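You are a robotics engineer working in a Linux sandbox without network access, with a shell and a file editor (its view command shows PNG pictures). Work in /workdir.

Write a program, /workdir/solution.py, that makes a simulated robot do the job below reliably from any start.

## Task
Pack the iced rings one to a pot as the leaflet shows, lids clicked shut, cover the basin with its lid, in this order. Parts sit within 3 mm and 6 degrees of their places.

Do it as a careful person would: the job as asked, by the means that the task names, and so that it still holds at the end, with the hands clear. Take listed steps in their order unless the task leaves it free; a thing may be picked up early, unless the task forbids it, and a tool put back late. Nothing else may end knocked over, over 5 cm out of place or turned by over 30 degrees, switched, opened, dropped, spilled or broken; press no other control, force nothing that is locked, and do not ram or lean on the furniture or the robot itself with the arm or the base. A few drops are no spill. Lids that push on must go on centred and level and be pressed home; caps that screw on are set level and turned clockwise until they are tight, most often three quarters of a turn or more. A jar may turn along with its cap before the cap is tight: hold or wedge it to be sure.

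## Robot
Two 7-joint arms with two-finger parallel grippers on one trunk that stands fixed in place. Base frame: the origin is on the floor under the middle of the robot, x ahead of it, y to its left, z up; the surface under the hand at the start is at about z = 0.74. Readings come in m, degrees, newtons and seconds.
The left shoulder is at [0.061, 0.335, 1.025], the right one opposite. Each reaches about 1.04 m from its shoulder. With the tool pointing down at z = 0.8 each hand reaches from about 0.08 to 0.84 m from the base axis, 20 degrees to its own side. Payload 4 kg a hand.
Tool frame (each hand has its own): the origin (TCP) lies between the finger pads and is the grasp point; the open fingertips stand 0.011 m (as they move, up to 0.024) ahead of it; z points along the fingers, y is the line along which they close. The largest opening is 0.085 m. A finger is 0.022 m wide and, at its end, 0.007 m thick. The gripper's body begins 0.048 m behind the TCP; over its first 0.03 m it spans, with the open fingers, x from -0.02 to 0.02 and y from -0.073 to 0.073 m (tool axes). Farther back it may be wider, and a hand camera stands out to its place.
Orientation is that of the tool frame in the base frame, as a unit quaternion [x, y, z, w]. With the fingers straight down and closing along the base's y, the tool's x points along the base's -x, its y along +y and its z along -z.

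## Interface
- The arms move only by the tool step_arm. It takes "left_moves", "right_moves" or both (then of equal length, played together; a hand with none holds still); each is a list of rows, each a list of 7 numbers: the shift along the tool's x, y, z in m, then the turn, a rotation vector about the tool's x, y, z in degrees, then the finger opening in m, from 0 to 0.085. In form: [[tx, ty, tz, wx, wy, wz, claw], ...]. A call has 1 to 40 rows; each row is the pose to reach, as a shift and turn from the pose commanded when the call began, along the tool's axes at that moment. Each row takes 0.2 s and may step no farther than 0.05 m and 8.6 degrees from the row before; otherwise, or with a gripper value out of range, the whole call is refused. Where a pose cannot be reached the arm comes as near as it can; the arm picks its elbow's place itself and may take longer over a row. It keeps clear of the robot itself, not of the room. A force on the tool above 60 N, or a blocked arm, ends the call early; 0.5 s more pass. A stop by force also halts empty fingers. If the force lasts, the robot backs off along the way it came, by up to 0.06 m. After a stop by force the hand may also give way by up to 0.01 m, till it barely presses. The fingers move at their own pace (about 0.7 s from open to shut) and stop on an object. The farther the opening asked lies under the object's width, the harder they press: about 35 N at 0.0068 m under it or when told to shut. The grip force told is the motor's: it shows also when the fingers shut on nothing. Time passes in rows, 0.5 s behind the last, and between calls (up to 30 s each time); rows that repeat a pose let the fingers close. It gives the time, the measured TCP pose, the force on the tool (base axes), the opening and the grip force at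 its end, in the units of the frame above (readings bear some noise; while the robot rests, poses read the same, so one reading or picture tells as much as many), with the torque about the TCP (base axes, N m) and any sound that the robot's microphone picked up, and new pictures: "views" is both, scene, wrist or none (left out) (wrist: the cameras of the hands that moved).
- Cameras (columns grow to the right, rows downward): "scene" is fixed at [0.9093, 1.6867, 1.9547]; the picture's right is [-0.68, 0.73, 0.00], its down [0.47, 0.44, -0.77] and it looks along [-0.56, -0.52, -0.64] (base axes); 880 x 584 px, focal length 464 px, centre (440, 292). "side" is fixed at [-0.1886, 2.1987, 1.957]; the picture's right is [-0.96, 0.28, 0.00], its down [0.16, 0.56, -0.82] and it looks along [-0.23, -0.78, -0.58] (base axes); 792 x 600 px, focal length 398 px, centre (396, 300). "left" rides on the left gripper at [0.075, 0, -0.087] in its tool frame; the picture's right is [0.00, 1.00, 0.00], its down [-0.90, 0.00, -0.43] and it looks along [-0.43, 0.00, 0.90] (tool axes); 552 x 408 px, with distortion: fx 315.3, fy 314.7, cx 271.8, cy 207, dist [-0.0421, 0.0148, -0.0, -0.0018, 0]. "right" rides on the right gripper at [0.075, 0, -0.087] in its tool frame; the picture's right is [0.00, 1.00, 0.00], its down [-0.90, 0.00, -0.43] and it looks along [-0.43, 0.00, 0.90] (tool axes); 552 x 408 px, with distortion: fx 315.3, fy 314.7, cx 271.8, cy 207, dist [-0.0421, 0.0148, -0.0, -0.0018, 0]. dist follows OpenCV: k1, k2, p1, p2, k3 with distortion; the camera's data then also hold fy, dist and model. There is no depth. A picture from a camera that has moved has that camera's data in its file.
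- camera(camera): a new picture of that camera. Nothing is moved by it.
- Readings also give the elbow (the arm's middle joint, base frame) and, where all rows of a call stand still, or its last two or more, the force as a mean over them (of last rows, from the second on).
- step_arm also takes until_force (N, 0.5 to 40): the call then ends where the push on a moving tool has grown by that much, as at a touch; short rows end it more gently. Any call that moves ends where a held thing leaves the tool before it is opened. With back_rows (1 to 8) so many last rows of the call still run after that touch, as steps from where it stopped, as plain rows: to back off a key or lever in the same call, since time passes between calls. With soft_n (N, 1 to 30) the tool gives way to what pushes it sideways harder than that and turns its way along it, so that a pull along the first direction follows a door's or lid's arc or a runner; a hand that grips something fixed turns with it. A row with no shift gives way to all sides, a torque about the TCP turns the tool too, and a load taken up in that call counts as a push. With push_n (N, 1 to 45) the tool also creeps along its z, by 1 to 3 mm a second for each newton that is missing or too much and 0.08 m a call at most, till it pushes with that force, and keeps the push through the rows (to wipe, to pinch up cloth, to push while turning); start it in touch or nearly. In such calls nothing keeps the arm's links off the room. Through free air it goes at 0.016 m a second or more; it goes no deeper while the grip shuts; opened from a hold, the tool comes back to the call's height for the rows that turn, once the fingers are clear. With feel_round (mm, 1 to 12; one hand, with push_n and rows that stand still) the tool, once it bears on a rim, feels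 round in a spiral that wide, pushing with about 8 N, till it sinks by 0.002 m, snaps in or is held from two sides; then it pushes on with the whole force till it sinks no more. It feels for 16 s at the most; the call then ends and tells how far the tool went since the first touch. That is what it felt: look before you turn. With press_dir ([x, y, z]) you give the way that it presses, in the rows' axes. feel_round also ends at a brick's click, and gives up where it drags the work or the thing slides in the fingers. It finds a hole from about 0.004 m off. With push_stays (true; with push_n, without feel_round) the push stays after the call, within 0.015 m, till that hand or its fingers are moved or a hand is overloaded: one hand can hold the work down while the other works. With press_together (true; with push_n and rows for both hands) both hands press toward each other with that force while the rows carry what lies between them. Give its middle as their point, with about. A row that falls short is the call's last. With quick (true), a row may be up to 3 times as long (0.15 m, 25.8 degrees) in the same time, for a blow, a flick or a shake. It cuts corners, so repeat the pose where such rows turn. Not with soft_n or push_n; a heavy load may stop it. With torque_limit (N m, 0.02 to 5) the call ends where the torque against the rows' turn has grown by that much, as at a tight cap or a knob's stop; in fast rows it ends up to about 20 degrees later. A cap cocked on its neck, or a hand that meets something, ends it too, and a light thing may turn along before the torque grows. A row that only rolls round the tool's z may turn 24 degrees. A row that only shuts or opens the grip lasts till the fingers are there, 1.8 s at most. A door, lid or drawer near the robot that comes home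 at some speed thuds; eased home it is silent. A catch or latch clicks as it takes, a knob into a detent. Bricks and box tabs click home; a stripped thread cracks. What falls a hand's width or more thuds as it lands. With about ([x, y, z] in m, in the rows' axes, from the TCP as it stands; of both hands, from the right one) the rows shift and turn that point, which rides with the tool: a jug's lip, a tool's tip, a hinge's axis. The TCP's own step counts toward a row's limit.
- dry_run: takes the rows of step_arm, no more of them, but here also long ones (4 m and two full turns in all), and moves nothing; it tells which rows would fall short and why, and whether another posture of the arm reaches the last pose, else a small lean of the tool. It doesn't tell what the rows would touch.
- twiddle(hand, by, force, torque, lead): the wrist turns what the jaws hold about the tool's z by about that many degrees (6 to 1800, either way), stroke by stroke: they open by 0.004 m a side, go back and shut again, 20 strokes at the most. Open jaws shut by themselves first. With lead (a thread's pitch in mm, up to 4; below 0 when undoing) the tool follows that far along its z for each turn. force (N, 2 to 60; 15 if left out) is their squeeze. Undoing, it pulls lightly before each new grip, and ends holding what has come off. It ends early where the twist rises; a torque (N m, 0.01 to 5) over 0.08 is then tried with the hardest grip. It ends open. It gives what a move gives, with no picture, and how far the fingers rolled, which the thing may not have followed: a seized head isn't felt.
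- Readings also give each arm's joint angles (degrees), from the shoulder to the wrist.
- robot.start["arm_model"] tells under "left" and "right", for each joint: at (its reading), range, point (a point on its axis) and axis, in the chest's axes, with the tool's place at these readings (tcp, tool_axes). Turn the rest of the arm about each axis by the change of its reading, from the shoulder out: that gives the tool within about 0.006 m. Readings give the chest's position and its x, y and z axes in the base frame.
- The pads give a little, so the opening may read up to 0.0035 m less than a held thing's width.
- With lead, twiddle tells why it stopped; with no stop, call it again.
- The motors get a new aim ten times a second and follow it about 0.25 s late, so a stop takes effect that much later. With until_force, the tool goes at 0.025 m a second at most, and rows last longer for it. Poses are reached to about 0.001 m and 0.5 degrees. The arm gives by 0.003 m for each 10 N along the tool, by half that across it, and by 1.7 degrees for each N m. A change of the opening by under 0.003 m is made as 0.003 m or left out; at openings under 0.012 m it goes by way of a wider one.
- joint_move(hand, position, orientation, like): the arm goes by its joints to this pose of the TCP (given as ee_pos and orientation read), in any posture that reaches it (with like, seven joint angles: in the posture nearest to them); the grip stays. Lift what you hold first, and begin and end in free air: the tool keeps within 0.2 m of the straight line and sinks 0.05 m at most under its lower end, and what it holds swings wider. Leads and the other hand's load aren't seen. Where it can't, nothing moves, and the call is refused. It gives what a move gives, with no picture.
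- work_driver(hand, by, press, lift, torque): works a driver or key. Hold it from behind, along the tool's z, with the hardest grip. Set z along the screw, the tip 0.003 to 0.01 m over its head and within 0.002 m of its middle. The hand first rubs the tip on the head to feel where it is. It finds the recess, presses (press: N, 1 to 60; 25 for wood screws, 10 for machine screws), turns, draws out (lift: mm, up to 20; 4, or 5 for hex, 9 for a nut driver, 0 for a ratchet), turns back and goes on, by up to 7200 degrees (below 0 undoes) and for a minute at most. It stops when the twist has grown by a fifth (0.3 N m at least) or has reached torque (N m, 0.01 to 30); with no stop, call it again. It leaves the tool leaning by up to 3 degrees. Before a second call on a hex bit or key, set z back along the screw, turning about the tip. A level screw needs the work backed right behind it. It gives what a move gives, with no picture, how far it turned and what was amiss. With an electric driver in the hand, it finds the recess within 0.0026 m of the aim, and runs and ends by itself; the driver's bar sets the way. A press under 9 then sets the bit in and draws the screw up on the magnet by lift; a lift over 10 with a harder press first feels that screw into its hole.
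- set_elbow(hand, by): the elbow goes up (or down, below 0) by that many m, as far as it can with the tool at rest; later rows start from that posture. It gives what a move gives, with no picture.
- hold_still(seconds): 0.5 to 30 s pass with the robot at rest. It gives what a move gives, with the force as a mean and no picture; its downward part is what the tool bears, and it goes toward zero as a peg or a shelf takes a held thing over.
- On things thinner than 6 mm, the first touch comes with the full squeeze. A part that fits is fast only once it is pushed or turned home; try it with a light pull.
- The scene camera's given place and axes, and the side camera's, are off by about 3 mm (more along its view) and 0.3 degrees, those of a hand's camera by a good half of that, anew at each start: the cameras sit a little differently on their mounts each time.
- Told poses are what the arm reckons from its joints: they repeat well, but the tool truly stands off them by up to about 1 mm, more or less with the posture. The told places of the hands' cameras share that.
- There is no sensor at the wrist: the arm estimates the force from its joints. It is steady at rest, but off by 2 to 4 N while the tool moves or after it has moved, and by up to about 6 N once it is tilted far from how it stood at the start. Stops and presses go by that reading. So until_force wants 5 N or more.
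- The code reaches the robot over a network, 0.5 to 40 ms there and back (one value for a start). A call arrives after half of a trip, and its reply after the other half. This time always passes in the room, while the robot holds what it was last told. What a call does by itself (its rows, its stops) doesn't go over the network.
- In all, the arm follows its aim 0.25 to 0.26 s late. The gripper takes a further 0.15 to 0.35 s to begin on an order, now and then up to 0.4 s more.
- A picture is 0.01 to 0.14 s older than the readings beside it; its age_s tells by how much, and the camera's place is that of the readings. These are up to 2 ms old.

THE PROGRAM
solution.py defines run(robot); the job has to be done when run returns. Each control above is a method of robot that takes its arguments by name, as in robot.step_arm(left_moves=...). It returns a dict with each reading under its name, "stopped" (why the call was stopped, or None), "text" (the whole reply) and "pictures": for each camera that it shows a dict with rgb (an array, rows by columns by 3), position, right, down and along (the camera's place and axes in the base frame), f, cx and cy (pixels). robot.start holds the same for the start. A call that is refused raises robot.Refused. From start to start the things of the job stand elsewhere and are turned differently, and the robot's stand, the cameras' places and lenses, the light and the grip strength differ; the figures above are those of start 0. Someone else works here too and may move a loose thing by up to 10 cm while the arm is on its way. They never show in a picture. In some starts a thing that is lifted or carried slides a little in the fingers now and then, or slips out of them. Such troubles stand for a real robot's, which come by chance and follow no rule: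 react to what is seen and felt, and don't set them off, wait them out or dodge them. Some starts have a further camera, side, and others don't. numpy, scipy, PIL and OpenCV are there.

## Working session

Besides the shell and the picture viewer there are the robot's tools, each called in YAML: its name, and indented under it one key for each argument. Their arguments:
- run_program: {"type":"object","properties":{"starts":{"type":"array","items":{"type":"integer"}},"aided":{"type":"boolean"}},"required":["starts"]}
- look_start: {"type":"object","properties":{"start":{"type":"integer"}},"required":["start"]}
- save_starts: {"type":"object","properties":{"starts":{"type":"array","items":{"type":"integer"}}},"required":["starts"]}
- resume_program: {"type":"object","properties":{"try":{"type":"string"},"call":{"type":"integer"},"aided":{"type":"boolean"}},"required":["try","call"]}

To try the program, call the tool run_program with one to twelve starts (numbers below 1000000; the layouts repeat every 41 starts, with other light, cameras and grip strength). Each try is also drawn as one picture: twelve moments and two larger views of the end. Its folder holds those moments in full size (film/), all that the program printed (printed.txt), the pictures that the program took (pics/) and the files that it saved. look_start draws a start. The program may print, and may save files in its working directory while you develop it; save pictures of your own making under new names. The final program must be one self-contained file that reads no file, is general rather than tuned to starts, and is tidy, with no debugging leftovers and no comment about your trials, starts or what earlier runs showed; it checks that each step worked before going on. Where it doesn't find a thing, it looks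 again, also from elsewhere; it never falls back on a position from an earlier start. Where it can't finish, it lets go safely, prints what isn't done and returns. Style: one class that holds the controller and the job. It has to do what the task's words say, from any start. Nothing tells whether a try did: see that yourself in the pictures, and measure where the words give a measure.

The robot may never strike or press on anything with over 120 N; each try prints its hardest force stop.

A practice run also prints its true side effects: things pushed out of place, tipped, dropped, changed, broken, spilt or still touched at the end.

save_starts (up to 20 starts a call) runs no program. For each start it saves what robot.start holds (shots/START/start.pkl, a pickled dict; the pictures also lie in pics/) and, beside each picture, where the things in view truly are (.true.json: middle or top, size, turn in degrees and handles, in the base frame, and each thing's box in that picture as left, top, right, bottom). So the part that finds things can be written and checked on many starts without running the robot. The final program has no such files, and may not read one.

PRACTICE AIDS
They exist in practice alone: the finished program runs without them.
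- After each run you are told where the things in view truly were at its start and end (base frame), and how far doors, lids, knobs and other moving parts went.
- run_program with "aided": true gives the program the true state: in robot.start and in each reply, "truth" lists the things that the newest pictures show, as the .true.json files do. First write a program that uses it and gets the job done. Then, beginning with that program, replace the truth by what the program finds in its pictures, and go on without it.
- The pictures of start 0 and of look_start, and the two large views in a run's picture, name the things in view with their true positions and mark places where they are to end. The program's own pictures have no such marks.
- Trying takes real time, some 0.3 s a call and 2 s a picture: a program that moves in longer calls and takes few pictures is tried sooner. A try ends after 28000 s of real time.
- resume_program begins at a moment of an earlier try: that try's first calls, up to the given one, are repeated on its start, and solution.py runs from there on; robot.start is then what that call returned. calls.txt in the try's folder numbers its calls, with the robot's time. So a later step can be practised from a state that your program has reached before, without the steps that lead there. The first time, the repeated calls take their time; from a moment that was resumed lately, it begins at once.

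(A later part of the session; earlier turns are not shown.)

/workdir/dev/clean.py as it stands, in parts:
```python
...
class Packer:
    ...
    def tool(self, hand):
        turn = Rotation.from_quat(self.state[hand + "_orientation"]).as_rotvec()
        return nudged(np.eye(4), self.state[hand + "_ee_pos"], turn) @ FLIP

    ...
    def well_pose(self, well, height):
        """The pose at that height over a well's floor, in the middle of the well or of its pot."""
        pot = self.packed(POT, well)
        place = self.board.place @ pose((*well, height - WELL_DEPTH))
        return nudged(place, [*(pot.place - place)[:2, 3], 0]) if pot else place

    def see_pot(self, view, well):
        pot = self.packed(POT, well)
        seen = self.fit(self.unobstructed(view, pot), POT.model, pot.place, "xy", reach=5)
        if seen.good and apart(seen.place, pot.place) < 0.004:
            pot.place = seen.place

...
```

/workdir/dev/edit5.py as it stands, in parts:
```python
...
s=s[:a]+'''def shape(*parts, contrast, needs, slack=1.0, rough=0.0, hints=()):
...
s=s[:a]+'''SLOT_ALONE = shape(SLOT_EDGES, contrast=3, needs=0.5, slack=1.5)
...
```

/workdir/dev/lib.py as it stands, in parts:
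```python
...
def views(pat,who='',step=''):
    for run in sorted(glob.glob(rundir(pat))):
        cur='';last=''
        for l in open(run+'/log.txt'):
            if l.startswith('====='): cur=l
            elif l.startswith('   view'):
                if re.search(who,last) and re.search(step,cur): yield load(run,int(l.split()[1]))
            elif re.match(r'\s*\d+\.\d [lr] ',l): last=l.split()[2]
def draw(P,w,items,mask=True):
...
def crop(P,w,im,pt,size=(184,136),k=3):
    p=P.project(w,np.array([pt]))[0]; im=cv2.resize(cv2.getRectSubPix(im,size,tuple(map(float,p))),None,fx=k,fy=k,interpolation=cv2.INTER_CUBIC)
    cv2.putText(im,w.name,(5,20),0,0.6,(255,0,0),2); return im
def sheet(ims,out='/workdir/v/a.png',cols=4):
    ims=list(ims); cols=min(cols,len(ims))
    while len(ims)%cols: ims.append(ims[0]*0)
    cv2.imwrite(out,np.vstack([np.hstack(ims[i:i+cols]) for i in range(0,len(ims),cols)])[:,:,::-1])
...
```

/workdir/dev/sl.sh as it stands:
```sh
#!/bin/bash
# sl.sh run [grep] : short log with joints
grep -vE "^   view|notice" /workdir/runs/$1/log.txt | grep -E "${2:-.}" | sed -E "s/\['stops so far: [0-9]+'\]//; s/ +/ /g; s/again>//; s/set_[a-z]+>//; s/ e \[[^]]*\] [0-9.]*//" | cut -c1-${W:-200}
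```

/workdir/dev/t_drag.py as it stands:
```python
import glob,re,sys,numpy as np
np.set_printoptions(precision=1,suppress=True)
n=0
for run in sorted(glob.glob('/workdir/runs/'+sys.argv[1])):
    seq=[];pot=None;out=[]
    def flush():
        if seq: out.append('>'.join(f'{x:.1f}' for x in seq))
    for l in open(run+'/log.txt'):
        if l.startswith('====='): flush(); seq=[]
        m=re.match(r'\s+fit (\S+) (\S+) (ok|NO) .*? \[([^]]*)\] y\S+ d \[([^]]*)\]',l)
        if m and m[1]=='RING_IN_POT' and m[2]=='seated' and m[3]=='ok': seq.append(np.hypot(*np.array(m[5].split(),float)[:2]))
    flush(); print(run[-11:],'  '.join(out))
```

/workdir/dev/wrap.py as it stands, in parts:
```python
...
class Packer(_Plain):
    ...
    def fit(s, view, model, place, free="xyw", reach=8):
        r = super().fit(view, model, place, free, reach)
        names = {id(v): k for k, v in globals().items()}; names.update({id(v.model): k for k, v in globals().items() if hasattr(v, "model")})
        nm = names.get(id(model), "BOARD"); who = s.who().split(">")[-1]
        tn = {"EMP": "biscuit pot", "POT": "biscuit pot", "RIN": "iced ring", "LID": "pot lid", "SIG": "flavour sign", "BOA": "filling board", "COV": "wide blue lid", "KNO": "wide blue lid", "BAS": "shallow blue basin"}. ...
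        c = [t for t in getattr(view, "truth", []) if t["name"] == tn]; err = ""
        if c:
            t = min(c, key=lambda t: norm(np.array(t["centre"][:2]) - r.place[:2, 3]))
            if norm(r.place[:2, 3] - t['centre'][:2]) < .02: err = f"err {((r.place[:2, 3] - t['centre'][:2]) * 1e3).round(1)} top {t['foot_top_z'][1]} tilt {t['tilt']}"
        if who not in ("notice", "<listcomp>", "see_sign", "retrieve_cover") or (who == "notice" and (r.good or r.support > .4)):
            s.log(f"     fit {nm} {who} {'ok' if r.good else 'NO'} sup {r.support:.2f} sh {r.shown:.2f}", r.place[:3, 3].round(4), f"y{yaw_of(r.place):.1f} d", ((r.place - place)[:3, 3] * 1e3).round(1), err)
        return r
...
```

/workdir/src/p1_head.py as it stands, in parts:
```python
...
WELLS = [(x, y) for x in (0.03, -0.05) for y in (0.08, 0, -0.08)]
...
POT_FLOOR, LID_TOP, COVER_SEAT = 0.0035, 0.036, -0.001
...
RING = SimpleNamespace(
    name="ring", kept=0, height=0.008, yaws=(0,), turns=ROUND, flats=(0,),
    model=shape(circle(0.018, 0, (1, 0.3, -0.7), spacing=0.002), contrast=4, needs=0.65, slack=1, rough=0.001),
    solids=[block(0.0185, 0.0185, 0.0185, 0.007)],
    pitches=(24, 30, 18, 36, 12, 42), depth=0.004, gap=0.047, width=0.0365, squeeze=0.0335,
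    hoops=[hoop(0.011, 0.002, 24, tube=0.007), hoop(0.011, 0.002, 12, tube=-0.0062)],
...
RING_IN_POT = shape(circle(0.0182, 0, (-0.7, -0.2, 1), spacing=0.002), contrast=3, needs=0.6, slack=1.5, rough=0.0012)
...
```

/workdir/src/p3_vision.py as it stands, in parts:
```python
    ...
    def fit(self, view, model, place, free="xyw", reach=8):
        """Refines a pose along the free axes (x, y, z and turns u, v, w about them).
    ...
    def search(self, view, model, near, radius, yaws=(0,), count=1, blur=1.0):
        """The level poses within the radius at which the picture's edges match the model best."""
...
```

run_program:
  starts: [101,102,103,104,105,106]
  aided: true

```text
start 101: the program ran to its end; ended at 1652 s after 586 calls; force stops 0; side effects: none; picture: runs/038_start101/film.png
truly, at the start (base frame, m): filling board middle [0.726, -0.058, 0.748], turned -90.0 degrees; biscuit pot middle [0.481, -0.286, 0.756], turned -92.0 degrees; iced ring middle [0.715, 0.297, 0.75], turned -87.0 degrees; biscuit pot middle [0.479, -0.372, 0.756], turned -92.0 degrees; iced ring middle [0.608, 0.351, 0.75], turned -37.0 degrees; biscuit pot middle [0.461, -0.472, 0.756], turned -42.0 degrees; iced ring middle [0.663, 0.294, 0.75], turned 13.0 degrees; biscuit pot middle [0.56, -0.288, 0.756], turned -92.0 degrees; iced ring middle [0.764, 0.359, 0.75], turned 63.0 degrees; biscuit pot middle [0.558, -0.374, 0.756], turned -92.0 degrees; iced ring middle [0.611, 0.291, 0.75], turned 113.0 degrees; biscuit pot middle [0.555, -0.46, 0.756], turned -92.0 degrees; iced ring middle [0.712, 0.357, 0.75], turned 163.0 degrees; flavour sign middle [0.779, -0.381, 0.774], turned -92.0 degrees; pot lid middle [0.639, -0.29, 0.752],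 turned -92.0 degrees; pot lid middle [0.637, -0.376, 0.752], turned -92.0 degrees
truly, at the end (base frame, m): filling board middle [0.726, -0.058, 0.748], turned -90.0 degrees; biscuit pot middle [0.676, -0.058, 0.759], turned -111.0 degrees; iced ring middle [0.676, -0.058, 0.758], turned -73.0 degrees; biscuit pot middle [0.675, -0.138, 0.759], turned -101.0 degrees; iced ring middle [0.755, -0.055, 0.758], turned -83.0 degrees; biscuit pot middle [0.676, 0.023, 0.759], turned 22.0 degrees; iced ring middle [0.675, 0.023, 0.758], turned 34.0 degrees; biscuit pot middle [0.755, -0.137, 0.759], turned -81.0 degrees; iced ring middle [0.754, -0.14, 0.758], turned 4.0 degrees; biscuit pot middle [0.755, -0.057, 0.759], turned -72.0 degrees; iced ring middle [0.756, 0.026, 0.758], turned 119.0 degrees; biscuit pot middle [0.756, 0.023, 0.759], turned -51.0 degrees; iced ring middle [0.673, -0.137, 0.758], turned 69.0 degrees; flavour sign middle [0.829, -0.058, 0.754], turned -90.0 degrees; pot lid middle [0.675, -0.137, 0.775], turned -102.0 degrees; pot lid middle [0.756, 0.023, 0.775], turned -51.0 degrees
shut pot 1: the ring has left its place
shut pot 2: the ring has left its place
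shut pot 3: the ring stays off the middle
shut pot 3: the ring has left its place
set the sign up: the load has left the fingers
set the sign up: the board is not where it was
set the sign up: the board is not where it was
set the sign up: the board is not where it was
set the sign up: the board is not where it was
set the sign up: the board is not where it was
set the sign up: the board is not where it was
set the sign up: the board is not where it was
set the sign up: the board is not where it was
Not done: set the sign up, cover the basin.

start 102: the program ran to its end; ended at 1383 s after 477 calls; force stops 0; side effects: none; picture: runs/038_start102/film.png
truly, at the start (base frame, m): filling board middle [0.776, 0.004, 0.748], turned -90.0 degrees; biscuit pot middle [0.51, -0.265, 0.756], turned -87.0 degrees; iced ring middle [0.66, 0.33, 0.75], turned -118.0 degrees; biscuit pot middle [0.514, -0.351, 0.756], turned -87.0 degrees; iced ring middle [0.596, 0.432, 0.75], turned -68.0 degrees; biscuit pot middle [0.519, -0.437, 0.756], turned -87.0 degrees; iced ring middle [0.614, 0.354, 0.75], turned -18.0 degrees; biscuit pot middle [0.589, -0.261, 0.756], turned -87.0 degrees; iced ring middle [0.734, 0.358, 0.75], turned 32.0 degrees; biscuit pot middle [0.593, -0.347, 0.756], turned -87.0 degrees; iced ring middle [0.568, 0.379, 0.75], turned 82.0 degrees; biscuit pot middle [0.598, -0.433, 0.756], turned -87.0 degrees; iced ring middle [0.688, 0.382, 0.75], turned 132.0 degrees; flavour sign middle [0.814, -0.335, 0.774], turned -87.0 degrees; pot lid middle [0.668, -0.257, 0.752], turned -87.0 degrees; pot lid middle [0.672, -0.343, 0.752], turned -87.0 degrees
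truly, at the end (base frame, m): filling board middle [0.776, 0.004, 0.748], turned -90.0 degrees; biscuit pot middle [0.726, -0.076, 0.759], turned -71.0 degrees; iced ring middle [0.725, 0.004, 0.758], turned -74.0 degrees; biscuit pot middle [0.725, 0.004, 0.759], turned -67.0 degrees; iced ring middle [0.806, 0.006, 0.758], turned -78.0 degrees; biscuit pot middle [0.728, 0.084, 0.759], turned -47.0 degrees; iced ring middle [0.727, 0.085, 0.758], turned -97.0 degrees; biscuit pot middle [0.806, -0.077, 0.759], turned -78.0 degrees; iced ring middle [0.805, -0.076, 0.758], turned 2.0 degrees; biscuit pot middle [0.807, 0.004, 0.759], turned -63.0 degrees; iced ring middle [0.807, 0.085, 0.758], turned 116.0 degrees; biscuit pot middle [0.807, 0.085, 0.759], turned -47.0 degrees; iced ring middle [0.725, -0.076, 0.758], turned 75.0 degrees; flavour sign middle [0.855, 0.003, 0.777], turned -90.0 degrees; pot lid middle [0.728, 0.084, 0.774], turned -88.0 degrees; pot lid middle [0.807, 0.005, 0.775], turned -56.0 degrees
set pot 5: the load has left the fingers
cover the basin: the load has left the fingers
The job is done.

start 103: the program ran to its end; ended at 1197 s after 410 calls; force stops 0; side effects: none; picture: runs/038_start103/film.png
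truly, at the start (base frame, m): filling board middle [0.616, 0.028, 0.748], turned -89.0 degrees; biscuit pot middle [0.37, -0.2, 0.756], turned -87.0 degrees; iced ring middle [0.647, 0.397, 0.75], turned -84.0 degrees; biscuit pot middle [0.375, -0.286, 0.756], turned -87.0 degrees; iced ring middle [0.537, 0.446, 0.75], turned -34.0 degrees; biscuit pot middle [0.38, -0.372, 0.756], turned -87.0 degrees; iced ring middle [0.595, 0.392, 0.75], turned 16.0 degrees; biscuit pot middle [0.448, -0.196, 0.756], turned -87.0 degrees; iced ring middle [0.692, 0.462, 0.75], turned 66.0 degrees; biscuit pot middle [0.454, -0.282, 0.756], turned -87.0 degrees; iced ring middle [0.543, 0.387, 0.75], turned 116.0 degrees; biscuit pot middle [0.459, -0.367, 0.756], turned -87.0 degrees; iced ring middle [0.641, 0.457, 0.75], turned 166.0 degrees; flavour sign middle [0.674, -0.268, 0.774], turned -87.0 degrees; pot lid middle [0.527, -0.191, 0.752], turned -87.0 degrees; pot lid middle [0.532, -0.277, 0.752], turned -87.0 degrees
truly, at the end (base frame, m): filling board middle [0.616, 0.028, 0.748], turned -89.0 degrees; biscuit pot middle [0.564, 0.107, 0.759], turned -6.0 degrees; iced ring middle [0.564, 0.029, 0.758], turned -74.0 degrees; biscuit pot middle [0.565, 0.028, 0.759], turned -135.0 degrees; iced ring middle [0.645, 0.029, 0.758], turned -82.0 degrees; biscuit pot middle [0.567, -0.052, 0.759], turned 25.0 degrees; iced ring middle [0.646, -0.05, 0.758], turned 45.0 degrees; biscuit pot middle [0.644, 0.109, 0.759], turned -25.0 degrees; iced ring middle [0.563, 0.108, 0.758], turned -14.0 degrees; biscuit pot middle [0.645, 0.029, 0.759], turned -66.0 degrees; iced ring middle [0.645, 0.109, 0.758], turned 88.0 degrees; biscuit pot middle [0.646, -0.051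, 0.759], turned -55.0 degrees; iced ring middle [0.567, -0.053, 0.758], turned 65.0 degrees; flavour sign middle [0.694, 0.03, 0.777], turned -89.0 degrees; pot lid middle [0.565, 0.028, 0.775], turned -116.0 degrees; pot lid middle [0.645, 0.029, 0.774], turned -56.0 degrees
shut pot 2: the lid is not where it was
The job is done.

start 104: the program ran to its end; ended at 1301 s after 453 calls; force stops 0; side effects: none; picture: runs/038_start104/film.png
truly, at the start (base frame, m): filling board middle [0.715, 0.135, 0.748], turned -90.0 degrees; biscuit pot middle [0.469, -0.103, 0.756], turned -89.0 degrees; iced ring middle [0.656, 0.539, 0.75], turned 83.0 degrees; biscuit pot middle [0.471, -0.189, 0.756], turned -89.0 degrees; iced ring middle [0.752, 0.467, 0.75], turned 133.0 degrees; biscuit pot middle [0.473, -0.275, 0.756], turned -89.0 degrees; iced ring middle [0.707, 0.533, 0.75], turned -177.0 degrees; biscuit pot middle [0.548, -0.102, 0.756], turned -89.0 degrees; iced ring middle [0.597, 0.486, 0.75], turned -127.0 degrees; biscuit pot middle [0.55, -0.188, 0.756], turned -89.0 degrees; iced ring middle [0.759, 0.527, 0.75], turned -77.0 degrees; biscuit pot middle [0.551, -0.274, 0.756], turned -89.0 degrees; iced ring middle [0.648, 0.48, 0.75], turned -27.0 degrees; flavour sign middle [0.77, -0.182, 0.774], turned -89.0 degrees; pot lid middle [0.626, -0.1, 0.752], turned -89.0 degrees; pot lid middle [0.628, -0.186, 0.752], turned -89.0 degrees
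truly, at the end (base frame, m): filling board middle [0.715, 0.135, 0.748], turned -90.0 degrees; biscuit pot middle [0.745, 0.136, 0.759], turned -89.0 degrees; iced ring middle [0.664, 0.135, 0.758], turned 13.0 degrees; biscuit pot middle [0.664, 0.135, 0.759], turned -38.0 degrees; iced ring middle [0.742, 0.139, 0.758], turned 145.0 degrees; biscuit pot middle [0.664, 0.055, 0.759], turned -89.0 degrees; iced ring middle [0.663, 0.214, 0.758], turned 128.0 degrees; biscuit pot middle [0.665, 0.215, 0.759], turned -102.0 degrees; biscuit pot middle [0.745, 0.056, 0.759], turned -78.0 degrees; iced ring middle [0.745, 0.217, 0.758], turned -113.0 degrees; biscuit pot middle [0.745, 0.216, 0.759], turned -60.0 degrees; iced ring middle [0.664, 0.055, 0.758], turned -1.0 degrees; flavour sign middle [0.792, 0.136, 0.777], turned -90.0 degrees; pot lid middle [0.745, 0.056, 0.774], turned -91.0 degrees; pot lid middle [0.745, 0.136, 0.775], turned -49.0 degrees; pot lid middle [0.664, 0.136, 0.775], turned 50.0 degrees
set pot 4: the pot is not where it was
shut pot 2: the ring has left its place
The job is done.

start 105: the program ran to its end; ended at 1037 s after 357 calls; force stops 0; side effects: none; picture: runs/038_start105/film.png
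truly, at the start (base frame, m): filling board middle [0.777, 0.121, 0.748], turned -89.0 degrees; biscuit pot middle [0.509, -0.105, 0.756], turned -87.0 degrees; iced ring middle [0.606, 0.507, 0.75], turned 105.0 degrees; biscuit pot middle [0.513, -0.191, 0.756], turned -87.0 degrees; iced ring middle [0.722, 0.475, 0.75], turned 155.0 degrees; biscuit pot middle [0.518, -0.277, 0.756], turned -87.0 degrees; iced ring middle [0.656, 0.52, 0.75], turned -155.0 degrees; biscuit pot middle [0.588, -0.101, 0.756], turned -87.0 degrees; iced ring middle [0.571, 0.435, 0.75], turned -105.0 degrees; biscuit pot middle [0.592, -0.187, 0.756], turned -87.0 degrees; iced ring middle [0.707, 0.533, 0.75], turned -55.0 degrees; biscuit pot middle [0.597, -0.272, 0.756], turned -87.0 degrees; iced ring middle [0.621, 0.449, 0.75], turned -5.0 degrees; flavour sign middle [0.813, -0.175, 0.774], turned -87.0 degrees; pot lid middle [0.667, -0.096, 0.752], turned -87.0 degrees; pot lid middle [0.671, -0.182, 0.752], turned -87.0 degrees
truly, at the end (base frame, m): filling board middle [0.777, 0.121, 0.748], turned -89.0 degrees; biscuit pot middle [0.806, 0.122, 0.759], turned -86.0 degrees; iced ring middle [0.726, 0.12, 0.758], turned 18.0 degrees; biscuit pot middle [0.807, 0.042, 0.759], turned -75.0 degrees; iced ring middle [0.805, 0.122, 0.758], turned 145.0 degrees; biscuit pot middle [0.724, 0.201, 0.759], turned -56.0 degrees; iced ring middle [0.724, 0.202, 0.758], turned 132.0 degrees; biscuit pot middle [0.726, 0.12, 0.759], turned -75.0 degrees; iced ring middle [0.808, 0.042, 0.758], turned -116.0 degrees; biscuit pot middle [0.728, 0.039, 0.759], turned -76.0 degrees; iced ring middle [0.804, 0.203, 0.758], turned -107.0 degrees; biscuit pot middle [0.805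, 0.202, 0.759], turned -66.0 degrees; iced ring middle [0.727, 0.038, 0.758], turned 3.0 degrees; flavour sign middle [0.855, 0.123, 0.777], turned -89.0 degrees; pot lid middle [0.807, 0.042, 0.775], turned -86.0 degrees; pot lid middle [0.806, 0.122, 0.775], turned -66.0 degrees
The job is done.

start 106: the program ran to its end; ended at 1146 s after 408 calls; force stops 0; side effects: none; picture: runs/038_start106/film.png
truly, at the start (base frame, m): filling board middle [0.675, 0.026, 0.748], turned -88.0 degrees; biscuit pot middle [0.418, -0.191, 0.756], turned -87.0 degrees; iced ring middle [0.57, 0.425, 0.75], turned 4.0 degrees; biscuit pot middle [0.423, -0.277, 0.756], turned -87.0 degrees; iced ring middle [0.518, 0.317, 0.75], turned 54.0 degrees; biscuit pot middle [0.428, -0.363, 0.756], turned -87.0 degrees; iced ring middle [0.574, 0.373, 0.75], turned 104.0 degrees; biscuit pot middle [0.497, -0.187, 0.756], turned -87.0 degrees; iced ring middle [0.506, 0.472, 0.75], turned 154.0 degrees; biscuit pot middle [0.502, -0.273, 0.756], turned -87.0 degrees; iced ring middle [0.578, 0.321, 0.75], turned -156.0 degrees; biscuit pot middle [0.507, -0.359, 0.756], turned -87.0 degrees; iced ring middle [0.51, 0.42, 0.75], turned -106.0 degrees; flavour sign middle [0.722, -0.26, 0.774], turned -87.0 degrees; pot lid middle [0.576, -0.183, 0.752], turned -87.0 degrees; pot lid middle [0.581, -0.268, 0.752], turned -87.0 degrees
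truly, at the end (base frame, m): filling board middle [0.674, 0.026, 0.748], turned -88.0 degrees; biscuit pot middle [0.622, 0.105, 0.759], turned -114.0 degrees; iced ring middle [0.625, 0.024, 0.758], turned 5.0 degrees; biscuit pot middle [0.625, 0.025, 0.759], turned -66.0 degrees; iced ring middle [0.704, 0.027, 0.758], turned 50.0 degrees; biscuit pot middle [0.627, -0.055, 0.759], turned -65.0 degrees; iced ring middle [0.621, 0.104, 0.758], turned 78.0 degrees; biscuit pot middle [0.702, 0.107, 0.759], turned -74.0 degrees; iced ring middle [0.706, -0.053, 0.758], turned 84.0 degrees; biscuit pot middle [0.705, 0.027, 0.759], turned -86.0 degrees; iced ring middle [0.701, 0.106, 0.758], turned -114.0 degrees; biscuit pot middle [0.707, -0.052, 0.759], turned -84.0 degrees; iced ring middle [0.626, -0.056, 0.758], turned -142.0 degrees; flavour sign middle [0.752, 0.029, 0.777], turned -88.0 degrees; pot lid middle [0.707, -0.052, 0.775], turned -85.0 degrees; pot lid middle [0.702, 0.107, 0.774], turned -65.0 degrees
The job is done.
```

```bash
cd /workdir && python3 dev/t_drag.py '038*'; python3 dev/t_ring.py '038*' | head -6; W=170 dev/sl.sh 038_start101 | awk '/===== shut pot 1/,/===== shut pot 2/' | grep -E "fit|drag|!!!!" | head -50
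```

```text
38_start101 0.4  0.8  2.9>1.6>1.2  1.5>0.4  1.4>0.9  1.4>1.5>1.1  3.4>4.1>4.1  3.7>3.8>3.7>4.2>4.0  2.4>3.9>4.3>3.4>3.7>3.4>3.4>3.7>3.7>3.1>3.3>3.2>4.0>2.7  0.1  1.9>0.5  1.3
38_start102 2.8>2.8>1.1  1.3>0.4  1.3>1.1  0.4  1.9>0.4  1.9>0.8  1.0  2.4>3.4>1.4>1.2>3.2>2.2  1.2  1.5  1.0  1.0
38_start103 0.2  3.0>1.9>0.6  0.9  0.9  1.2>0.8  1.4>0.8  0.9  1.7>1.6  0.6  0.6  1.3  0.8
38_start104 2.4>2.1>1.0  0.2  0.6  3.0>1.8>1.6>0.7  0.4  0.3  1.7  1.8>3.1>4.0>4.1>4.1  2.3>2.9>2.0>3.4>2.5>2.8  1.0  0.9  0.1
38_start105 1.0  0.6  0.8  0.7  0.9  0.1  0.7  1.0  1.2  1.8  0.6  0.5
38_start106 1.3>0.9  3.1>2.4>0.5  0.8  3.0>1.2  3.0>2.4>1.1  3.0>1.1  1.8>0.4  0.5  1.7  0.3  0.4  0.3
38_start101 3.0/4.0/1.0  2.0/3.2/1.4  3.2/2.8/1.4  1.0/1.4/1.0  0.0/0.0/0.0  2.2/3.2/1.0
38_start102 0.0/1.4/1.4  2.2/2.0/1.0  1.4/1.0/1.0  1.4/1.4/2.0  0.0/1.0/1.0  1.0/1.0/0.0
38_start103 1.0/0.6/0.8  0.0/1.1/1.1  1.0/2.0/1.5  1.4/1.8/0.6  1.4/2.7/1.3  1.0/0.4/1.0
38_start104 1.0/2.0/1.0  4.2/5.0/1.0  2.0/2.2/1.0  2.2/2.2/0.0  0.0/1.0/1.0  0.0/1.0/1.0
38_start105 1.4/2.2/0.8  1.0/2.1/1.1  1.0/0.6/1.5  1.0/2.5/1.8  0.0/1.0/1.0  1.4/2.6/1.2
38_start106 1.4/1.0/0.8  1.0/0.1/1.0  1.4/0.8/0.9  1.4/0.3/1.1  1.0/1.0/1.2  1.4/0.9/0.7
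 fit BOARD still_there ok sup 1.00 sh 0.61 [ 0.7258 -0.056 0.757 ] y0.0 d [-0.1 2.4 0. ] err [-0.2 2. ] top 0.757 tilt 0
 fit POT see_pot ok sup 0.53 sh 1.00 [0.7552 0.0246 0.772 ] y0.0 d [-0. -0.2 0. ] err [0.2 1.6] top 0.772 tilt 0
 fit RING_IN_POT seated ok sup 0.89 sh 1.00 [0.7555 0.0212 0.7585] y0.0 d [ 0.4 -3.4 0. ] err [ 0.5 -1.8] top 0.766 tilt 0
 663.1 r bring>carry>centre_ring>drag n11 p [0.7525 0.0194 0.8044] y27 pi33 F [0.0, -2.0, 2.1] w 0.0 17.7 q [ 50 67 54 70 -78 43 47] ey -0.04 
 666.8 r bring>carry>centre_ring>drag>lower n16 p [0.7533 0.0197 0.7915] y27 pi33 F [1.1, -2.5, 5.0] w 0.0 20.3 q [ 50 68 53 70 -79 41 48] ey -0.04 
 669.1 r bring>carry>centre_ring>drag n9 p [0.7525 0.022 0.7914] y27 pi33 F [1.1, -3.8, 5.2] w 0.0 19.9 q [ 50 68 53 70 -80 41 48] ey -0.03 
 670.6 r bring>carry>centre_ring>drag>rise n5 p [0.7521 0.023 0.8046] y27 pi33 F [1.6, -1.1, 1.8] w 0.0 17.8 q [ 50 67 54 70 -78 42 46] ey -0.04 
 673.3 r bring>carry>centre_ring>drag n11 p [ 0.7038 -0.0049 0.847 ] y27 pi33 F [1.4, -1.9, 1.3] w 0.0476 0.0 q [ 54 58 55 83 -78 41 54] ey -0.04 
 fit POT see_pot ok sup 0.54 sh 1.00 [0.7557 0.0254 0.772 ] y0.0 d [0.5 0.8 0. ] err [-0.3 2.4] top 0.772 tilt 0
 fit RING_IN_POT seated ok sup 0.79 sh 1.00 [0.7561 0.0214 0.7585] y0.0 d [ 0.4 -4.1 0. ] err [ 2.1 -4.6] top 0.766 tilt 0
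!!!! RuntimeError('the ring has left its place')
 fit BOARD still_there ok sup 1.00 sh 0.60 [ 0.7259 -0.0558 0.757 ] y0.0 d [0. 0.1 0. ] err [-0.1 2.2] top 0.757 tilt 0
 fit POT see_pot ok sup 0.54 sh 1.00 [0.7558 0.0253 0.772 ] y0.0 d [-0. -0.3 0. ] err [-0.2 2.3] top 0.772 tilt 0
 fit LID_ON_POT seated NO sup 0.32 sh 1.00 [0.7588 0.0271 0.783 ] y0.0 d [3.1 1.9 0. ] 
 fit TRAY spot ok sup 0.93 sh 1.00 [ 0.6156 -0.3746 0.7512] y-1.4 d [-0.3 0.1 1.2] 
 fit BOARD still_there ok sup 1.00 sh 0.60 [ 0.726 -0.0556 0.757 ] y0.1 d [0.2 0.2 0. ] err [0. 2.4] top 0.757 tilt 0
 fit POT see_pot ok sup 0.55 sh 1.00 [0.7559 0.0255 0.772 ] y0.1 d [-0. -0. 0.] err [-0.1 2.5] top 0.772 tilt 0
 fit RING_IN_POT seated ok sup 0.79 sh 1.00 [0.756 0.0214 0.7585] y0.1 d [ 0.2 -4.1 0. ] err [ 2. -4.6] top 0.766 tilt 0
 fit LID take ok sup 1.00 sh 1.00 [ 0.6374 -0.3755 0.76 ] y-0.0 d [-0.2 -0.3 0. ] err [0.4 0.5] top 0.76 tilt 0
 fit BOARD still_there ok sup 1.00 sh 0.63 [ 0.7259 -0.0556 0.757 ] y0.1 d [-0.1 -0. 0. ] err [-0.1 2.4] top 0.757 tilt 0
 fit POT see_pot ok sup 0.62 sh 0.94 [0.7557 0.0254 0.772 ] y0.1 d [ 0.1 -0. 0. ] err [-0.3 2.4] top 0.772 tilt 0
 fit LID_ON_POT line_up ok sup 1.00 sh 0.77 [0.7554 0.0249 0.7955] y30.0 d [-0.7 -0.2 0. ] err [-0.6 1.9] top 0.796 tilt 0
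 fit BOARD still_there ok sup 1.00 sh 0.43 [ 0.726 -0.056 0.757] y0.1 d [ 0.1 -0.4 0. ] err [-0. 2.] top 0.757 tilt 0
 fit POT see_pot ok sup 0.86 sh 1.00 [0.7556 0.0253 0.772 ] y0.1 d [-0.3 0.2 0. ] err [-0.4 2.3] top 0.772 tilt 0
 fit LID_ON_POT seated ok sup 1.00 sh 1.00 [0.7561 0.0255 0.783 ] y0.1 d [0.4 0.2 0. ] err [0.1 1.5] top 0.783 tilt 0
 fit POT see_pot ok sup 0.87 sh 1.00 [0.7557 0.0245 0.772 ] y0.1 d [ 0.1 -0.8 0. ] err [-0.3 1.5] top 0.772 tilt 0
 fit LID_ON_POT seated ok sup 1.00 sh 1.00 [0.7561 0.0247 0.783 ] y0.1 d [0.4 0.2 0. ] err [0.1 1.7] top 0.783 tilt 0
```

```bash
cd /workdir && W=170 dev/sl.sh 038_start101 | awk '/===== set the sign/,/===== clear/' | head -60
```

```text
===== set the sign up 1173
1378.5 r park>travel n16 p [ 0.5798 -0.0001 1.0499] y25 pi10 F [0.1, -3.0, -0.7] w 0.07 0.1 q [ 54 41 50 57 -32 84 11] ey -0.11 
 unfold left [-14 6 -3 93 -1 72 11] [-14 6 -3 93 -1 72 11] 0.7 None
 unfold right [ 54 41 50 57 -32 84 11] [ 81 29 99 93 -32 82 19] 2.8 None
1386.5 r take_sign>overlook>travel n19 p [ 0.7065 -0.3767 0.8637] y-1 pi45 F [-0.5, -2.9, 1.5] w 0.0851 0.1 q [ 28 49 52 111 -120 38 104] ey -0.19 
 fit SIGN spot ok sup 1.00 sh 1.00 [ 0.7793 -0.379 0.804 ] y-1.4 d [-0.4 2.5 0. ] err [0.3 2. ] top 0.804 tilt 0
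 fit SIGN_FACE take_sign ok sup 1.00 sh 1.00 [ 0.7793 -0.3791 0.804 ] y-1.5 d [ 0. -0.1 0. ] err [0.3 1.9] top 0.804 tilt 0
 plan right sign [ 0.779 -0.379] yaw -1 pitch 52 clear 19.3 tilt 0 spin -1 z 0.804 t 0.0
1388.5 r take_sign>travel n7 p [ 0.7729 -0.379 0.8477] y-1 pi52 F [0.4, -2.1, 1.9] w 0.0851 0.1 q [ 26 59 52 103 -133 41 108] ey -0.18 
1390.6 r take_sign>take>lower n8 p [ 0.773 -0.3788 0.8348] y-1 pi52 F [0.4, -2.6, 2.6] w 0.0851 0.1 q [ 26 60 52 103 -135 42 109] ey -0.17 
 fit SIGN take ok sup 1.00 sh 1.00 [ 0.7793 -0.3791 0.804 ] y-1.4 d [-0. -0.1 0. ] err [0.3 1.9] top 0.804 tilt 0
1394.4 r take_sign>take>seize>lower n16 p [ 0.7734 -0.3794 0.7927] y-1 pi52 F [-0.7, -1.3, 1.9] w 0.0851 0.1 q [ 26 67 52 103 -142 46 112] ey -0.17 
1395.9 r take_sign>take>seize n3 p [ 0.7734 -0.3794 0.7926] y-1 pi52 F [-0.7, -1.3, 1.8] w 0.07 6.5 q [ 26 67 52 103 -142 46 112] ey -0.17 
1397.4 r take_sign>rise n5 p [ 0.7735 -0.3794 0.8176] y-1 pi52 F [-0.6, -2.3, 1.9] w 0.07 7.0 q [ 26 63 53 103 -139 44 110] ey -0.17 
1401.7 r insert_sign>travel n19 p [ 0.7386 -0.0552 0.866 ] y-0 pi52 F [-1.7, -2.7, 2.5] w 0.07 7.1 q [ 59 56 45 93 -140 4 95] ey -0.03 
 see_sign [ 0.0002 0.0004 -0.0076] [-0. -0.0006 0.0029]
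 fit BOARD still_there ok sup 1.00 sh 0.53 [ 0.7257 -0.0561 0.757 ] y0.1 d [-0.1 -0.5 0. ] err [-0.3 1.9] top 0.757 tilt 0
1404.4 r insert_sign>travel n8 p [ 0.7982 -0.0565 0.874 ] y-0 pi52 F [-1.5, -0.5, 2.0] w 0.07 7.4 q [ 46 56 32 81 -133 -4 96] ey -0.08 
1409.1 r insert_sign>aim_sign>lower n20 p [ 0.8029 -0.056 0.8188] y-0 pi52 F [-0.2, -1.0, 5.1] w 0.07 6.6 q [ 49 64 40 80 -135 2 90] ey -0.04 
 see_sign [ 0.0001 -0.0004 -0.0063] [ 0. 0.003 -0.0017]
 fit SLOT_ALONE aim_sign ok sup 1.00 sh 0.52 [ 0.7255 -0.0564 0.757 ] y0.0 d [-0.2 -0.3 0. ] 
1413.6 r insert_sign>lower n17 p [ 0.7986 -0.0565 0.8126] y0 pi53 F [0.4, -1.1, 0.7] w 0.07 6.9 q [ 52 66 43 82 -136 6 88] ey -0.03 ["stopped in row 15 (right hand): the 
1414.9 r insert_sign n4 p [ 0.7988 -0.0564 0.814 ] y0 pi53 F [-0.1, -0.8, 0.4] w 0.07 6.9 q [ 52 66 43 82 -136 5 88] ey -0.03 
1416.2 r release n4 p [ 0.7988 -0.0564 0.814 ] y0 pi53 F [0.0, -0.7, 0.4] w 0.0851 0.1 q [ 52 66 43 82 -136 5 88] ey -0.03 
1418.2 r release>rise n7 p [ 0.7993 -0.0559 0.8593] y0 pi53 F [-0.5, -1.5, 0.1] w 0.0851 0.1 q [ 48 59 37 82 -130 0 90] ey -0.06 
 fit SIGN_FACE slotted NO sup 0.06 sh 1.00 [ 0.8047 -0.0548 0.807 ] y0.0 d [1.1 1.6 0. ] err [-19.3 2.2] top 0.771 tilt 62
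 fit SIGN_FACE slotted NO sup 0.17 sh 1.00 [ 0.8107 -0.0562 0.8068] y0.0 d [2.8 0.1 0. ] err [-13.3 0.8] top 0.771 tilt 62
 fit SIGN_FACE slotted NO sup 0.08 sh 1.00 [ 0.8021 -0.048 0.8068] y0.0 d [2.9 8.3 0. ] 
1421.0 r inspect>overlook>travel n10 p [ 0.7491 -0.0767 0.8479] y20 pi33 F [0.8, -1.6, 0.4] w 0.0851 0.1 q [ 6 52 -27 78 -130 -26 143] ey -0.3 
 fit BOARD still_there ok sup 0.72 sh 0.57 [ 0.7264 -0.0558 0.757 ] y0.0 d [0.9 0.6 0. ] err [0.4 2.2] top 0.757 tilt 0
 fit SIGN_FACE slotted NO sup 0.00 sh 1.00 [ 0.8021 -0.0542 0.807 ] y0.0 d [-2.3 1.5 0. ] 
 fit SIGN_FACE slotted NO sup 0.04 sh 1.00 [ 0.8107 -0.0567 0.8068] y0.0 d [ 2. -0.9 0. ] err [-13.3 0.3] top 0.771 tilt 62
 fit SIGN_FACE slotted NO sup 0.17 sh 1.00 [ 0.8023 -0.055 0.8068] y0.0 d [2.2 0.7 0. ] 
1424.6 r trace_sign>trace>sight>park>travel n15 p [ 0.5795 -0.0006 1.0502] y25 pi10 F [1.2, -2.3, 2.0] w 0.0851 0.1 q [ 15 42 -44 55 -148 -83 155] ey -0.27 
 unfold left [-14 6 -3 93 -1 72 11] [-14 6 -3 93 -1 72 11] 0.7 None
 unfold right [ 15 42 -44 55 -148 -83 155] [ 81 29 99 93 -32 82 18] 12.8 None
1442.5 r trace_sign>trace>sight>overlook>travel n19 p [ 0.7526 -0.0742 0.9126] y21 pi25 F [-0.4, -2.4, 0.9] w 0.0851 0.0 q [ 45 59 62 64 -63 61 33] ey -0.08 
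1445.2 r trace_sign>trace>sight>overlook>travel n11 p [ 0.7347 -0.0511 0.8473] y-4 pi45 F [0.9, -1.8, 3.5] w 0.0851 0.0 q [ 66 68 67 87 -77 26 17] ey 0.02 
1449.0 r trace_sign>trace>sight>overlook>travel n16 p [ 0.7806 -0.076 0.8477] y40 pi12 F [2.3, -1.4, 0.3] w 0.0851 0.1 q [ 28 72 57 28 -60 82 36] ey -0.15 
 SCAN 166 sign 0.70 [ 0.824 -0.054 0.755] tilt 30 off 20 err [-0. 3. -1.] true tilt 62 t 10
1462.7 r trace_sign>trace>sight>park>travel n16 p [ 0.5793 -0.0004 1.0497] y25 pi10 F [1.8, -1.1, 1.7] w 0.0851 0.0 q [ 60 47 70 58 -47 90 18] ey -0.07 
 unfold left [-14 6 -3 93 -1 72 11] [-14 6 -3 93 -1 72 11] 0.7 None
 unfold right [ 60 47 70 58 -47 90 18] [ 81 29 99 93 -32 82 19] 2.3 None
1470.2 r trace_sign>trace>sight>overlook>travel n20 p [ 0.7733 -0.0734 0.9016] y20 pi25 F [0.9, -1.9, -0.4] w 0.0851 0.1 q [ 43 62 62 59 -64 62 30] ey -0.08 
1472.9 r trace_sign>trace>sight>overlook>travel n11 p [ 0.7555 -0.0495 0.8479] y-5 pi45 F [-0.1, -1.8, 0.0] w 0.0851 0.1 q [ 64 70 69 82 -75 29 12] ey 0.02 
1476.5 r trace_sign>trace>sight>overlook>travel n15 p [ 0.7904 -0.0773 0.8473] y40 pi12 F [0.7, -1.1, 0.8] w 0.0851 0.1 q [ 26 74 57 23 -60 83 34] ey -0.16 
 SCAN 169 sign 0.73 [ 0.824 -0.055 0.755] tilt 30 off 0 err [-0. 2. -1.] true tilt 62 t 11
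1491.1 r trace_sign>trace>park>travel n17 p [ 0.5801 -0.0005 1.0501] y25 pi10 F [1.6, -2.0, 0.5] w 0.0851 0.0 q [ 60 47 71 58 -48 90 18] ey -0.07 
 plan right sign [ 0.841 -0.055] yaw -1 pitch 25 clear 11.2 tilt 0 spin -1 z 0.741 t 0.0
 unfold left [-14 6 -3 93 -1 72 11] [-14 6 -3 93 -1 72 11] 0.8 None
 unfold right [ 60 47 71 58 -48 90 18] [ 81 29 99 93 -32 82 19] 2.3 None
1499.3 r regrip_sign>travel n23 p [ 0.8414 -0.0543 0.848 ] y-1 pi25 F [0.7, -1.8, 1.7] w 0.0851 0.1 q [ 35 76 69 28 -60 68 -10] ey -0.1 
1505.4 r regrip_sign>seize>lower n27 p [ 0.8405 -0.0544 0.7623] y-1 pi25 F [-1.2, -0.6, 5.3] w 0.0851 0.0 q [ 37 82 67 33 -63 60 -8] ey -0.09 
1506.9 r regrip_sign>seize n3 p [ 0.8411 -0.0551 0.7616] y-1 pi25 F [-0.7, -2.1, 3.7] w 0.07 6.9 q [ 37 82 67 33 -63 60 -8] ey -0.09 
1508.4 r regrip_sign>rise n5 p [ 0.8409 -0.0548 0.786 ] y-1 pi25 F [0.3, -1.7, 0.9] w 0.07 6.3 q [ 36 80 67 33 -62 62 -8] ey -0.09 
1510.1 r regrip_sign>park>travel n21 p [ 0.8202 -0.0503 0.8836] y2 pi24 F [0.8, -2.6, 1.2] w 0.0669 0.1 q [ 38 72 68 35 -60 69 -5] ey -0.09 ['heard: thud', 'stopped in ro
!!!! RuntimeError('the load has left the fingers')
1511.7 r recover n3 p [ 0.8203 -0.0503 0.8836] y2 pi24 F [0.1, -2.7, 1.4] w 0.0767 0.1 q [ 38 72 68 35 -60 69 -5] ey -0.09 
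1513.4 r recover>travel n6 p [ 0.8204 -0.0499 0.9134] y2 pi24 F [0.4, -1.2, 2.6] w 0.0767 0.0 q [ 37 70 68 31 -59 73 -7] ey -0.1 
1517.1 r park>travel n16 p [ 0.5805 -0.0004 1.0504] y25 pi10 F [3.3, -1.4, -0.1] w 0.0767 0.1 q [ 60 47 70 57 -47 90 18] ey -0.07 
```

```bash
cd /workdir && cat > /tmp/v.py <<'EOF'
exec(open('/workdir/dev/lib.py').read())
ims=[]
for run,st in (('038_start101','shut pot [123]'),('038_start104','shut pot [23]'),('038_start102','shut pot 2')):
    k=0;cur=None
    for P,w in views(run,who='carry>inspect|drag',step=st):
        if cur!=w.step: cur=w.step;k=0
        k+=1
        if k>2: continue
        well=WELLS[int(w.step[-1])-1]; P.see_pot(w,well); g=P.well_pose(well,POT_FLOOR+RING.height); s=P.fit(w,RING_IN_POT,g,'xy')
        ims.append(crop(P,w,draw(P,w,[(RING_IN_POT,s.place)],mask=False),g[:3,3],size=(130,120),k=3))
sheet(ims,cols=4)
EOF
python3 /tmp/v.py; W=170 dev/sl.sh 038_start101 | awk '/===== set the sign/,/===== clear/' | sed -n 60,80p
```

```text
1517.1 r park>travel n16 p [ 0.5805 -0.0004 1.0504] y25 pi10 F [3.3, -1.4, -0.1] w 0.0767 0.1 q [ 60 47 70 57 -47 90 18] ey -0.07 
 unfold left [-14 6 -3 93 -1 72 11] [-14 6 -3 93 -1 72 11] 0.7 None
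 unfold right [ 60 47 70 57 -47 90 18] [ 81 29 99 93 -32 82 19] 2.3 None
1524.6 r inspect>overlook>travel n20 p [ 0.7497 -0.0756 0.848 ] y20 pi33 F [0.3, -0.2, 1.4] w 0.0848 0.1 q [ 48 59 56 80 -78 42 51] ey -0.07 
 fit BOARD still_there NO sup 0.24 sh 0.56 [ 0.7235 -0.0559 0.757 ] y0.1 d [-2.8 -0.1 0. ] err [-2.5 2.1] top 0.757 tilt 0
1528.3 r inspect>find_find>overlook>travel n15 p [ 0.6511 -0.0559 1.108 ] y0 pi25 F [0.4, -1.6, 1.6] w 0.0848 0.1 q [ 62 46 81 60 -47 79 0] ey -0.06 
 fit BOARD spot ok sup 1.00 sh 1.00 [ 0.7258 -0.0557 0.7564] y0.1 d [ 1. 0.1 -0.6] err [-0.2 2.3] top 0.757 tilt 0
!!!! RuntimeError('the board is not where it was')
1530.2 r recover n4 p [ 0.6511 -0.0559 1.1081] y0 pi25 F [0.6, -1.7, 1.4] w 0.0848 0.0 q [ 62 46 81 60 -47 79 0] ey -0.06 
1531.9 r recover>travel n6 p [ 0.6516 -0.0563 1.1378] y0 pi25 F [-0.7, -1.9, 1.6] w 0.0848 0.0 q [ 60 45 82 54 -48 84 -2] ey -0.07 
1534.4 r park>travel n10 p [0.58 0. 1.0502] y25 pi10 F [-0.6, -2.2, 2.3] w 0.0848 0.0 q [ 60 47 71 57 -48 90 18] ey -0.06 
 unfold left [-14 6 -3 93 -1 72 11] [-14 6 -3 93 -1 72 11] 0.7 None
 unfold right [ 60 47 71 57 -48 90 18] [ 81 29 99 93 -32 82 19] 2.3 None
1541.9 r inspect>overlook>travel n20 p [ 0.7496 -0.0767 0.8479] y20 pi33 F [-0.1, -1.6, -0.5] w 0.0848 0.1 q [ 48 60 56 80 -78 43 51] ey -0.06 
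 fit BOARD still_there NO sup 0.22 sh 0.56 [ 0.7236 -0.0561 0.757 ] y0.1 d [-2.3 -0.4 0. ] err [-2.4 1.9] top 0.757 tilt 0
1545.5 r inspect>find_find>overlook>travel n15 p [ 0.6504 -0.0559 1.1072] y0 pi26 F [1.4, -1.8, -0.5] w 0.0848 0.1 q [ 62 46 81 60 -47 79 0] ey -0.06 
 fit BOARD spot ok sup 0.98 sh 1.00 [ 0.7259 -0.0556 0.7559] y0.1 d [ 1.5 0.1 -1.1] err [-0.1 2.4] top 0.757 tilt 0
!!!! RuntimeError('the board is not where it was')
1547.4 r recover n4 p [ 0.6504 -0.0559 1.1072] y0 pi26 F [1.4, -1.7, -0.4] w 0.0848 0.0 q [ 62 46 81 60 -47 79 0] ey -0.06 
1549.1 r recover>travel n6 p [ 0.6503 -0.0553 1.1368] y0 pi26 F [2.9, -1.4, 1.9] w 0.0848 0.1 q [ 60 45 81 54 -46 83 -2] ey -0.07 
1551.6 r park>travel n10 p [0.5802 0. 1.0499] y25 pi10 F [1.1, -3.1, 3.3] w 0.0848 0.0 q [ 60 47 71 57 -48 91 18] ey -0.06 
```

View /workdir/v/a.png

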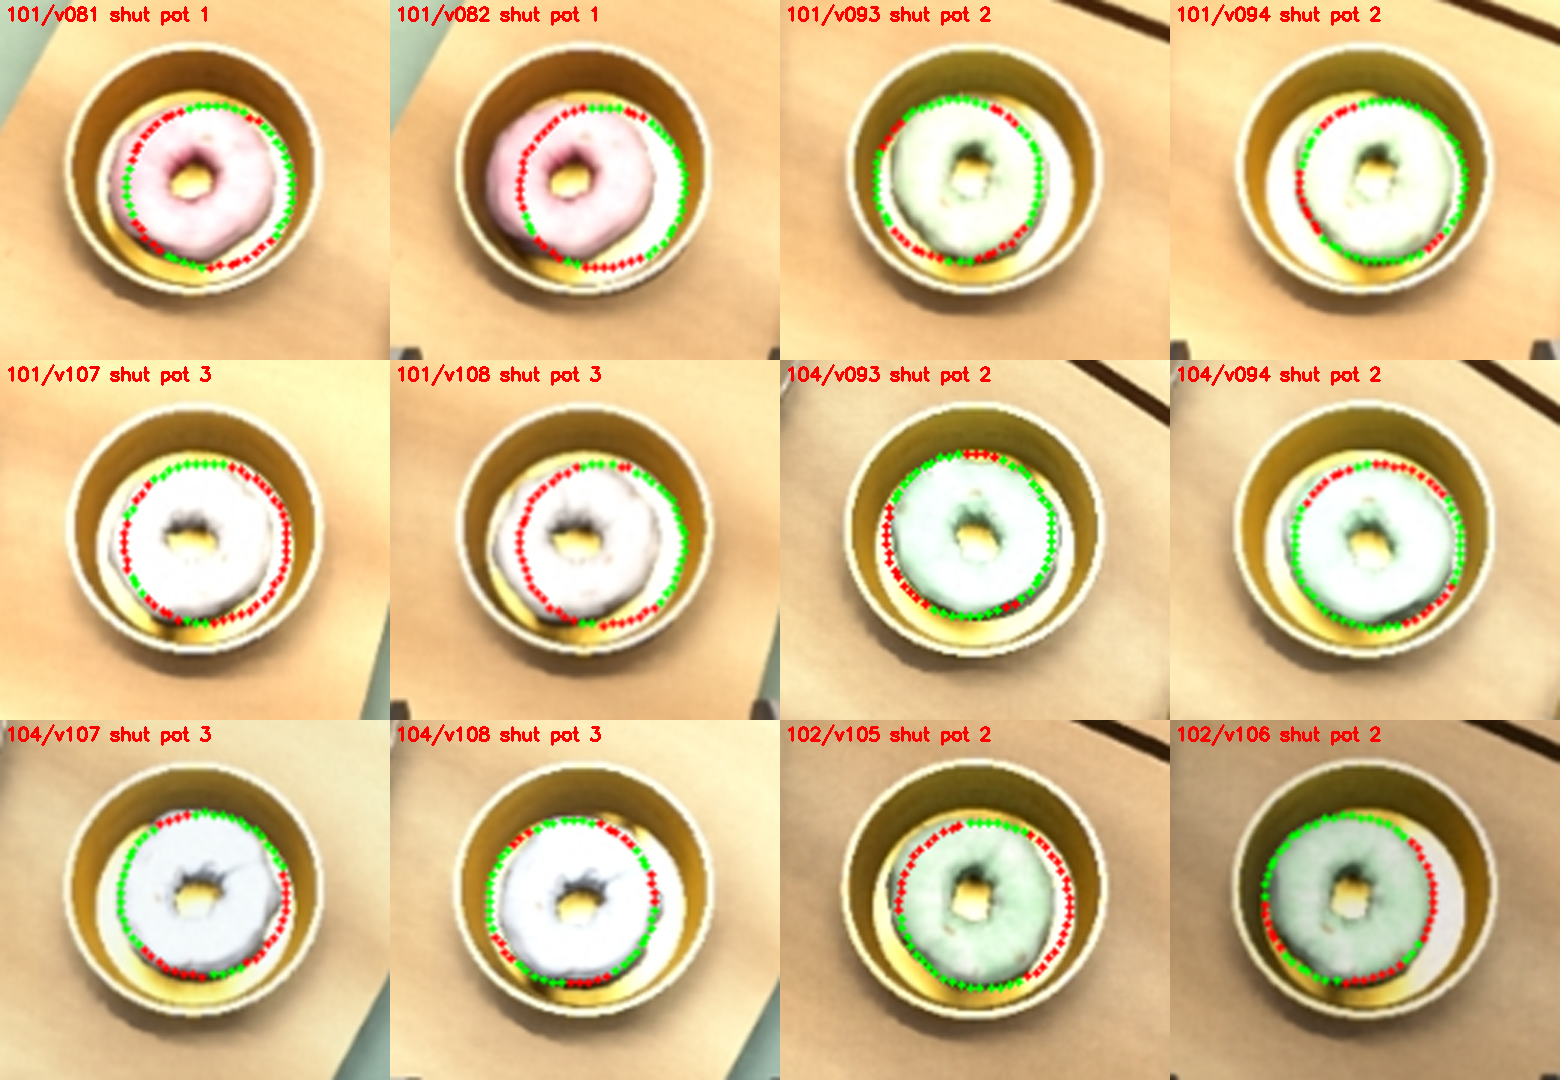

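```bash
cd /workdir && cat > /tmp/v.py <<'EOF'
exec(open('/workdir/dev/lib.py').read())
ims=[]
for P,w in views('038_start101',step='set the sign'):
    t=[x for x in w.truth if x['name']=='flavour sign']
    if re.search('insert|release|inspect|take>',w.who) and len(ims)<6:
        print(w.name,w.who,t and (t[0]['centre'],t[0]['tilt'],t[0]['foot_top_z']),w.tool[:3,3]); im=w.rgb.copy(); cv2.putText(im,w.name,(5,20),0,0.6,(255,0,0),2); ims.append(im)
sheet(ims,cols=3)
EOF
python3 /tmp/v.py; grep -n "stopped in row 15" runs/038_start101/log.txt | cut -c1-500 | tail -1
```

```text
101/v161 set the sign up set_sign>take_sign>take>lower ([0.779, -0.381, 0.774], 0, [0.744, 0.804]) [ 0.773  -0.3788  0.8348]
101/v162 set the sign up set_sign>insert_sign>travel ([0.745, -0.056, 0.84], 0, [0.81, 0.87]) [ 0.7386 -0.0552  0.866 ]
101/v163 set the sign up set_sign>insert_sign>aim_sign>lower ([0.809, -0.058, 0.787], 0, [0.757, 0.817]) [ 0.8029 -0.056   0.8188]
101/v164 set the sign up set_sign>release>rise ([0.824, -0.057, 0.756], 62, [0.74, 0.771]) [ 0.7993 -0.0559  0.8593]
101/v165 set the sign up set_sign>inspect>overlook>travel ([0.824, -0.057, 0.756], 62, [0.74, 0.771]) [ 0.7491 -0.0767  0.8479]
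101/v172 set the sign up set_sign>inspect>overlook>travel ([0.829, -0.058, 0.754], 66, [0.74, 0.767]) [ 0.7497 -0.0756  0.848 ]
1074:1413.6 r set_sign>insert_sign>lower n17 p [ 0.7986 -0.0565  0.8126] y0 pi53 e [ 1.3 -0.1  5.1] 0.3 F [0.4, -1.1, 0.7] w 0.07 6.9 q [  52   66   43   82 -136    6   88] ey -0.03 ["stopped in row 15 (right hand): the force on the tool changed by as much as was asked; the commanded pose now lies on the row's line, as far along as the tool got"]
```

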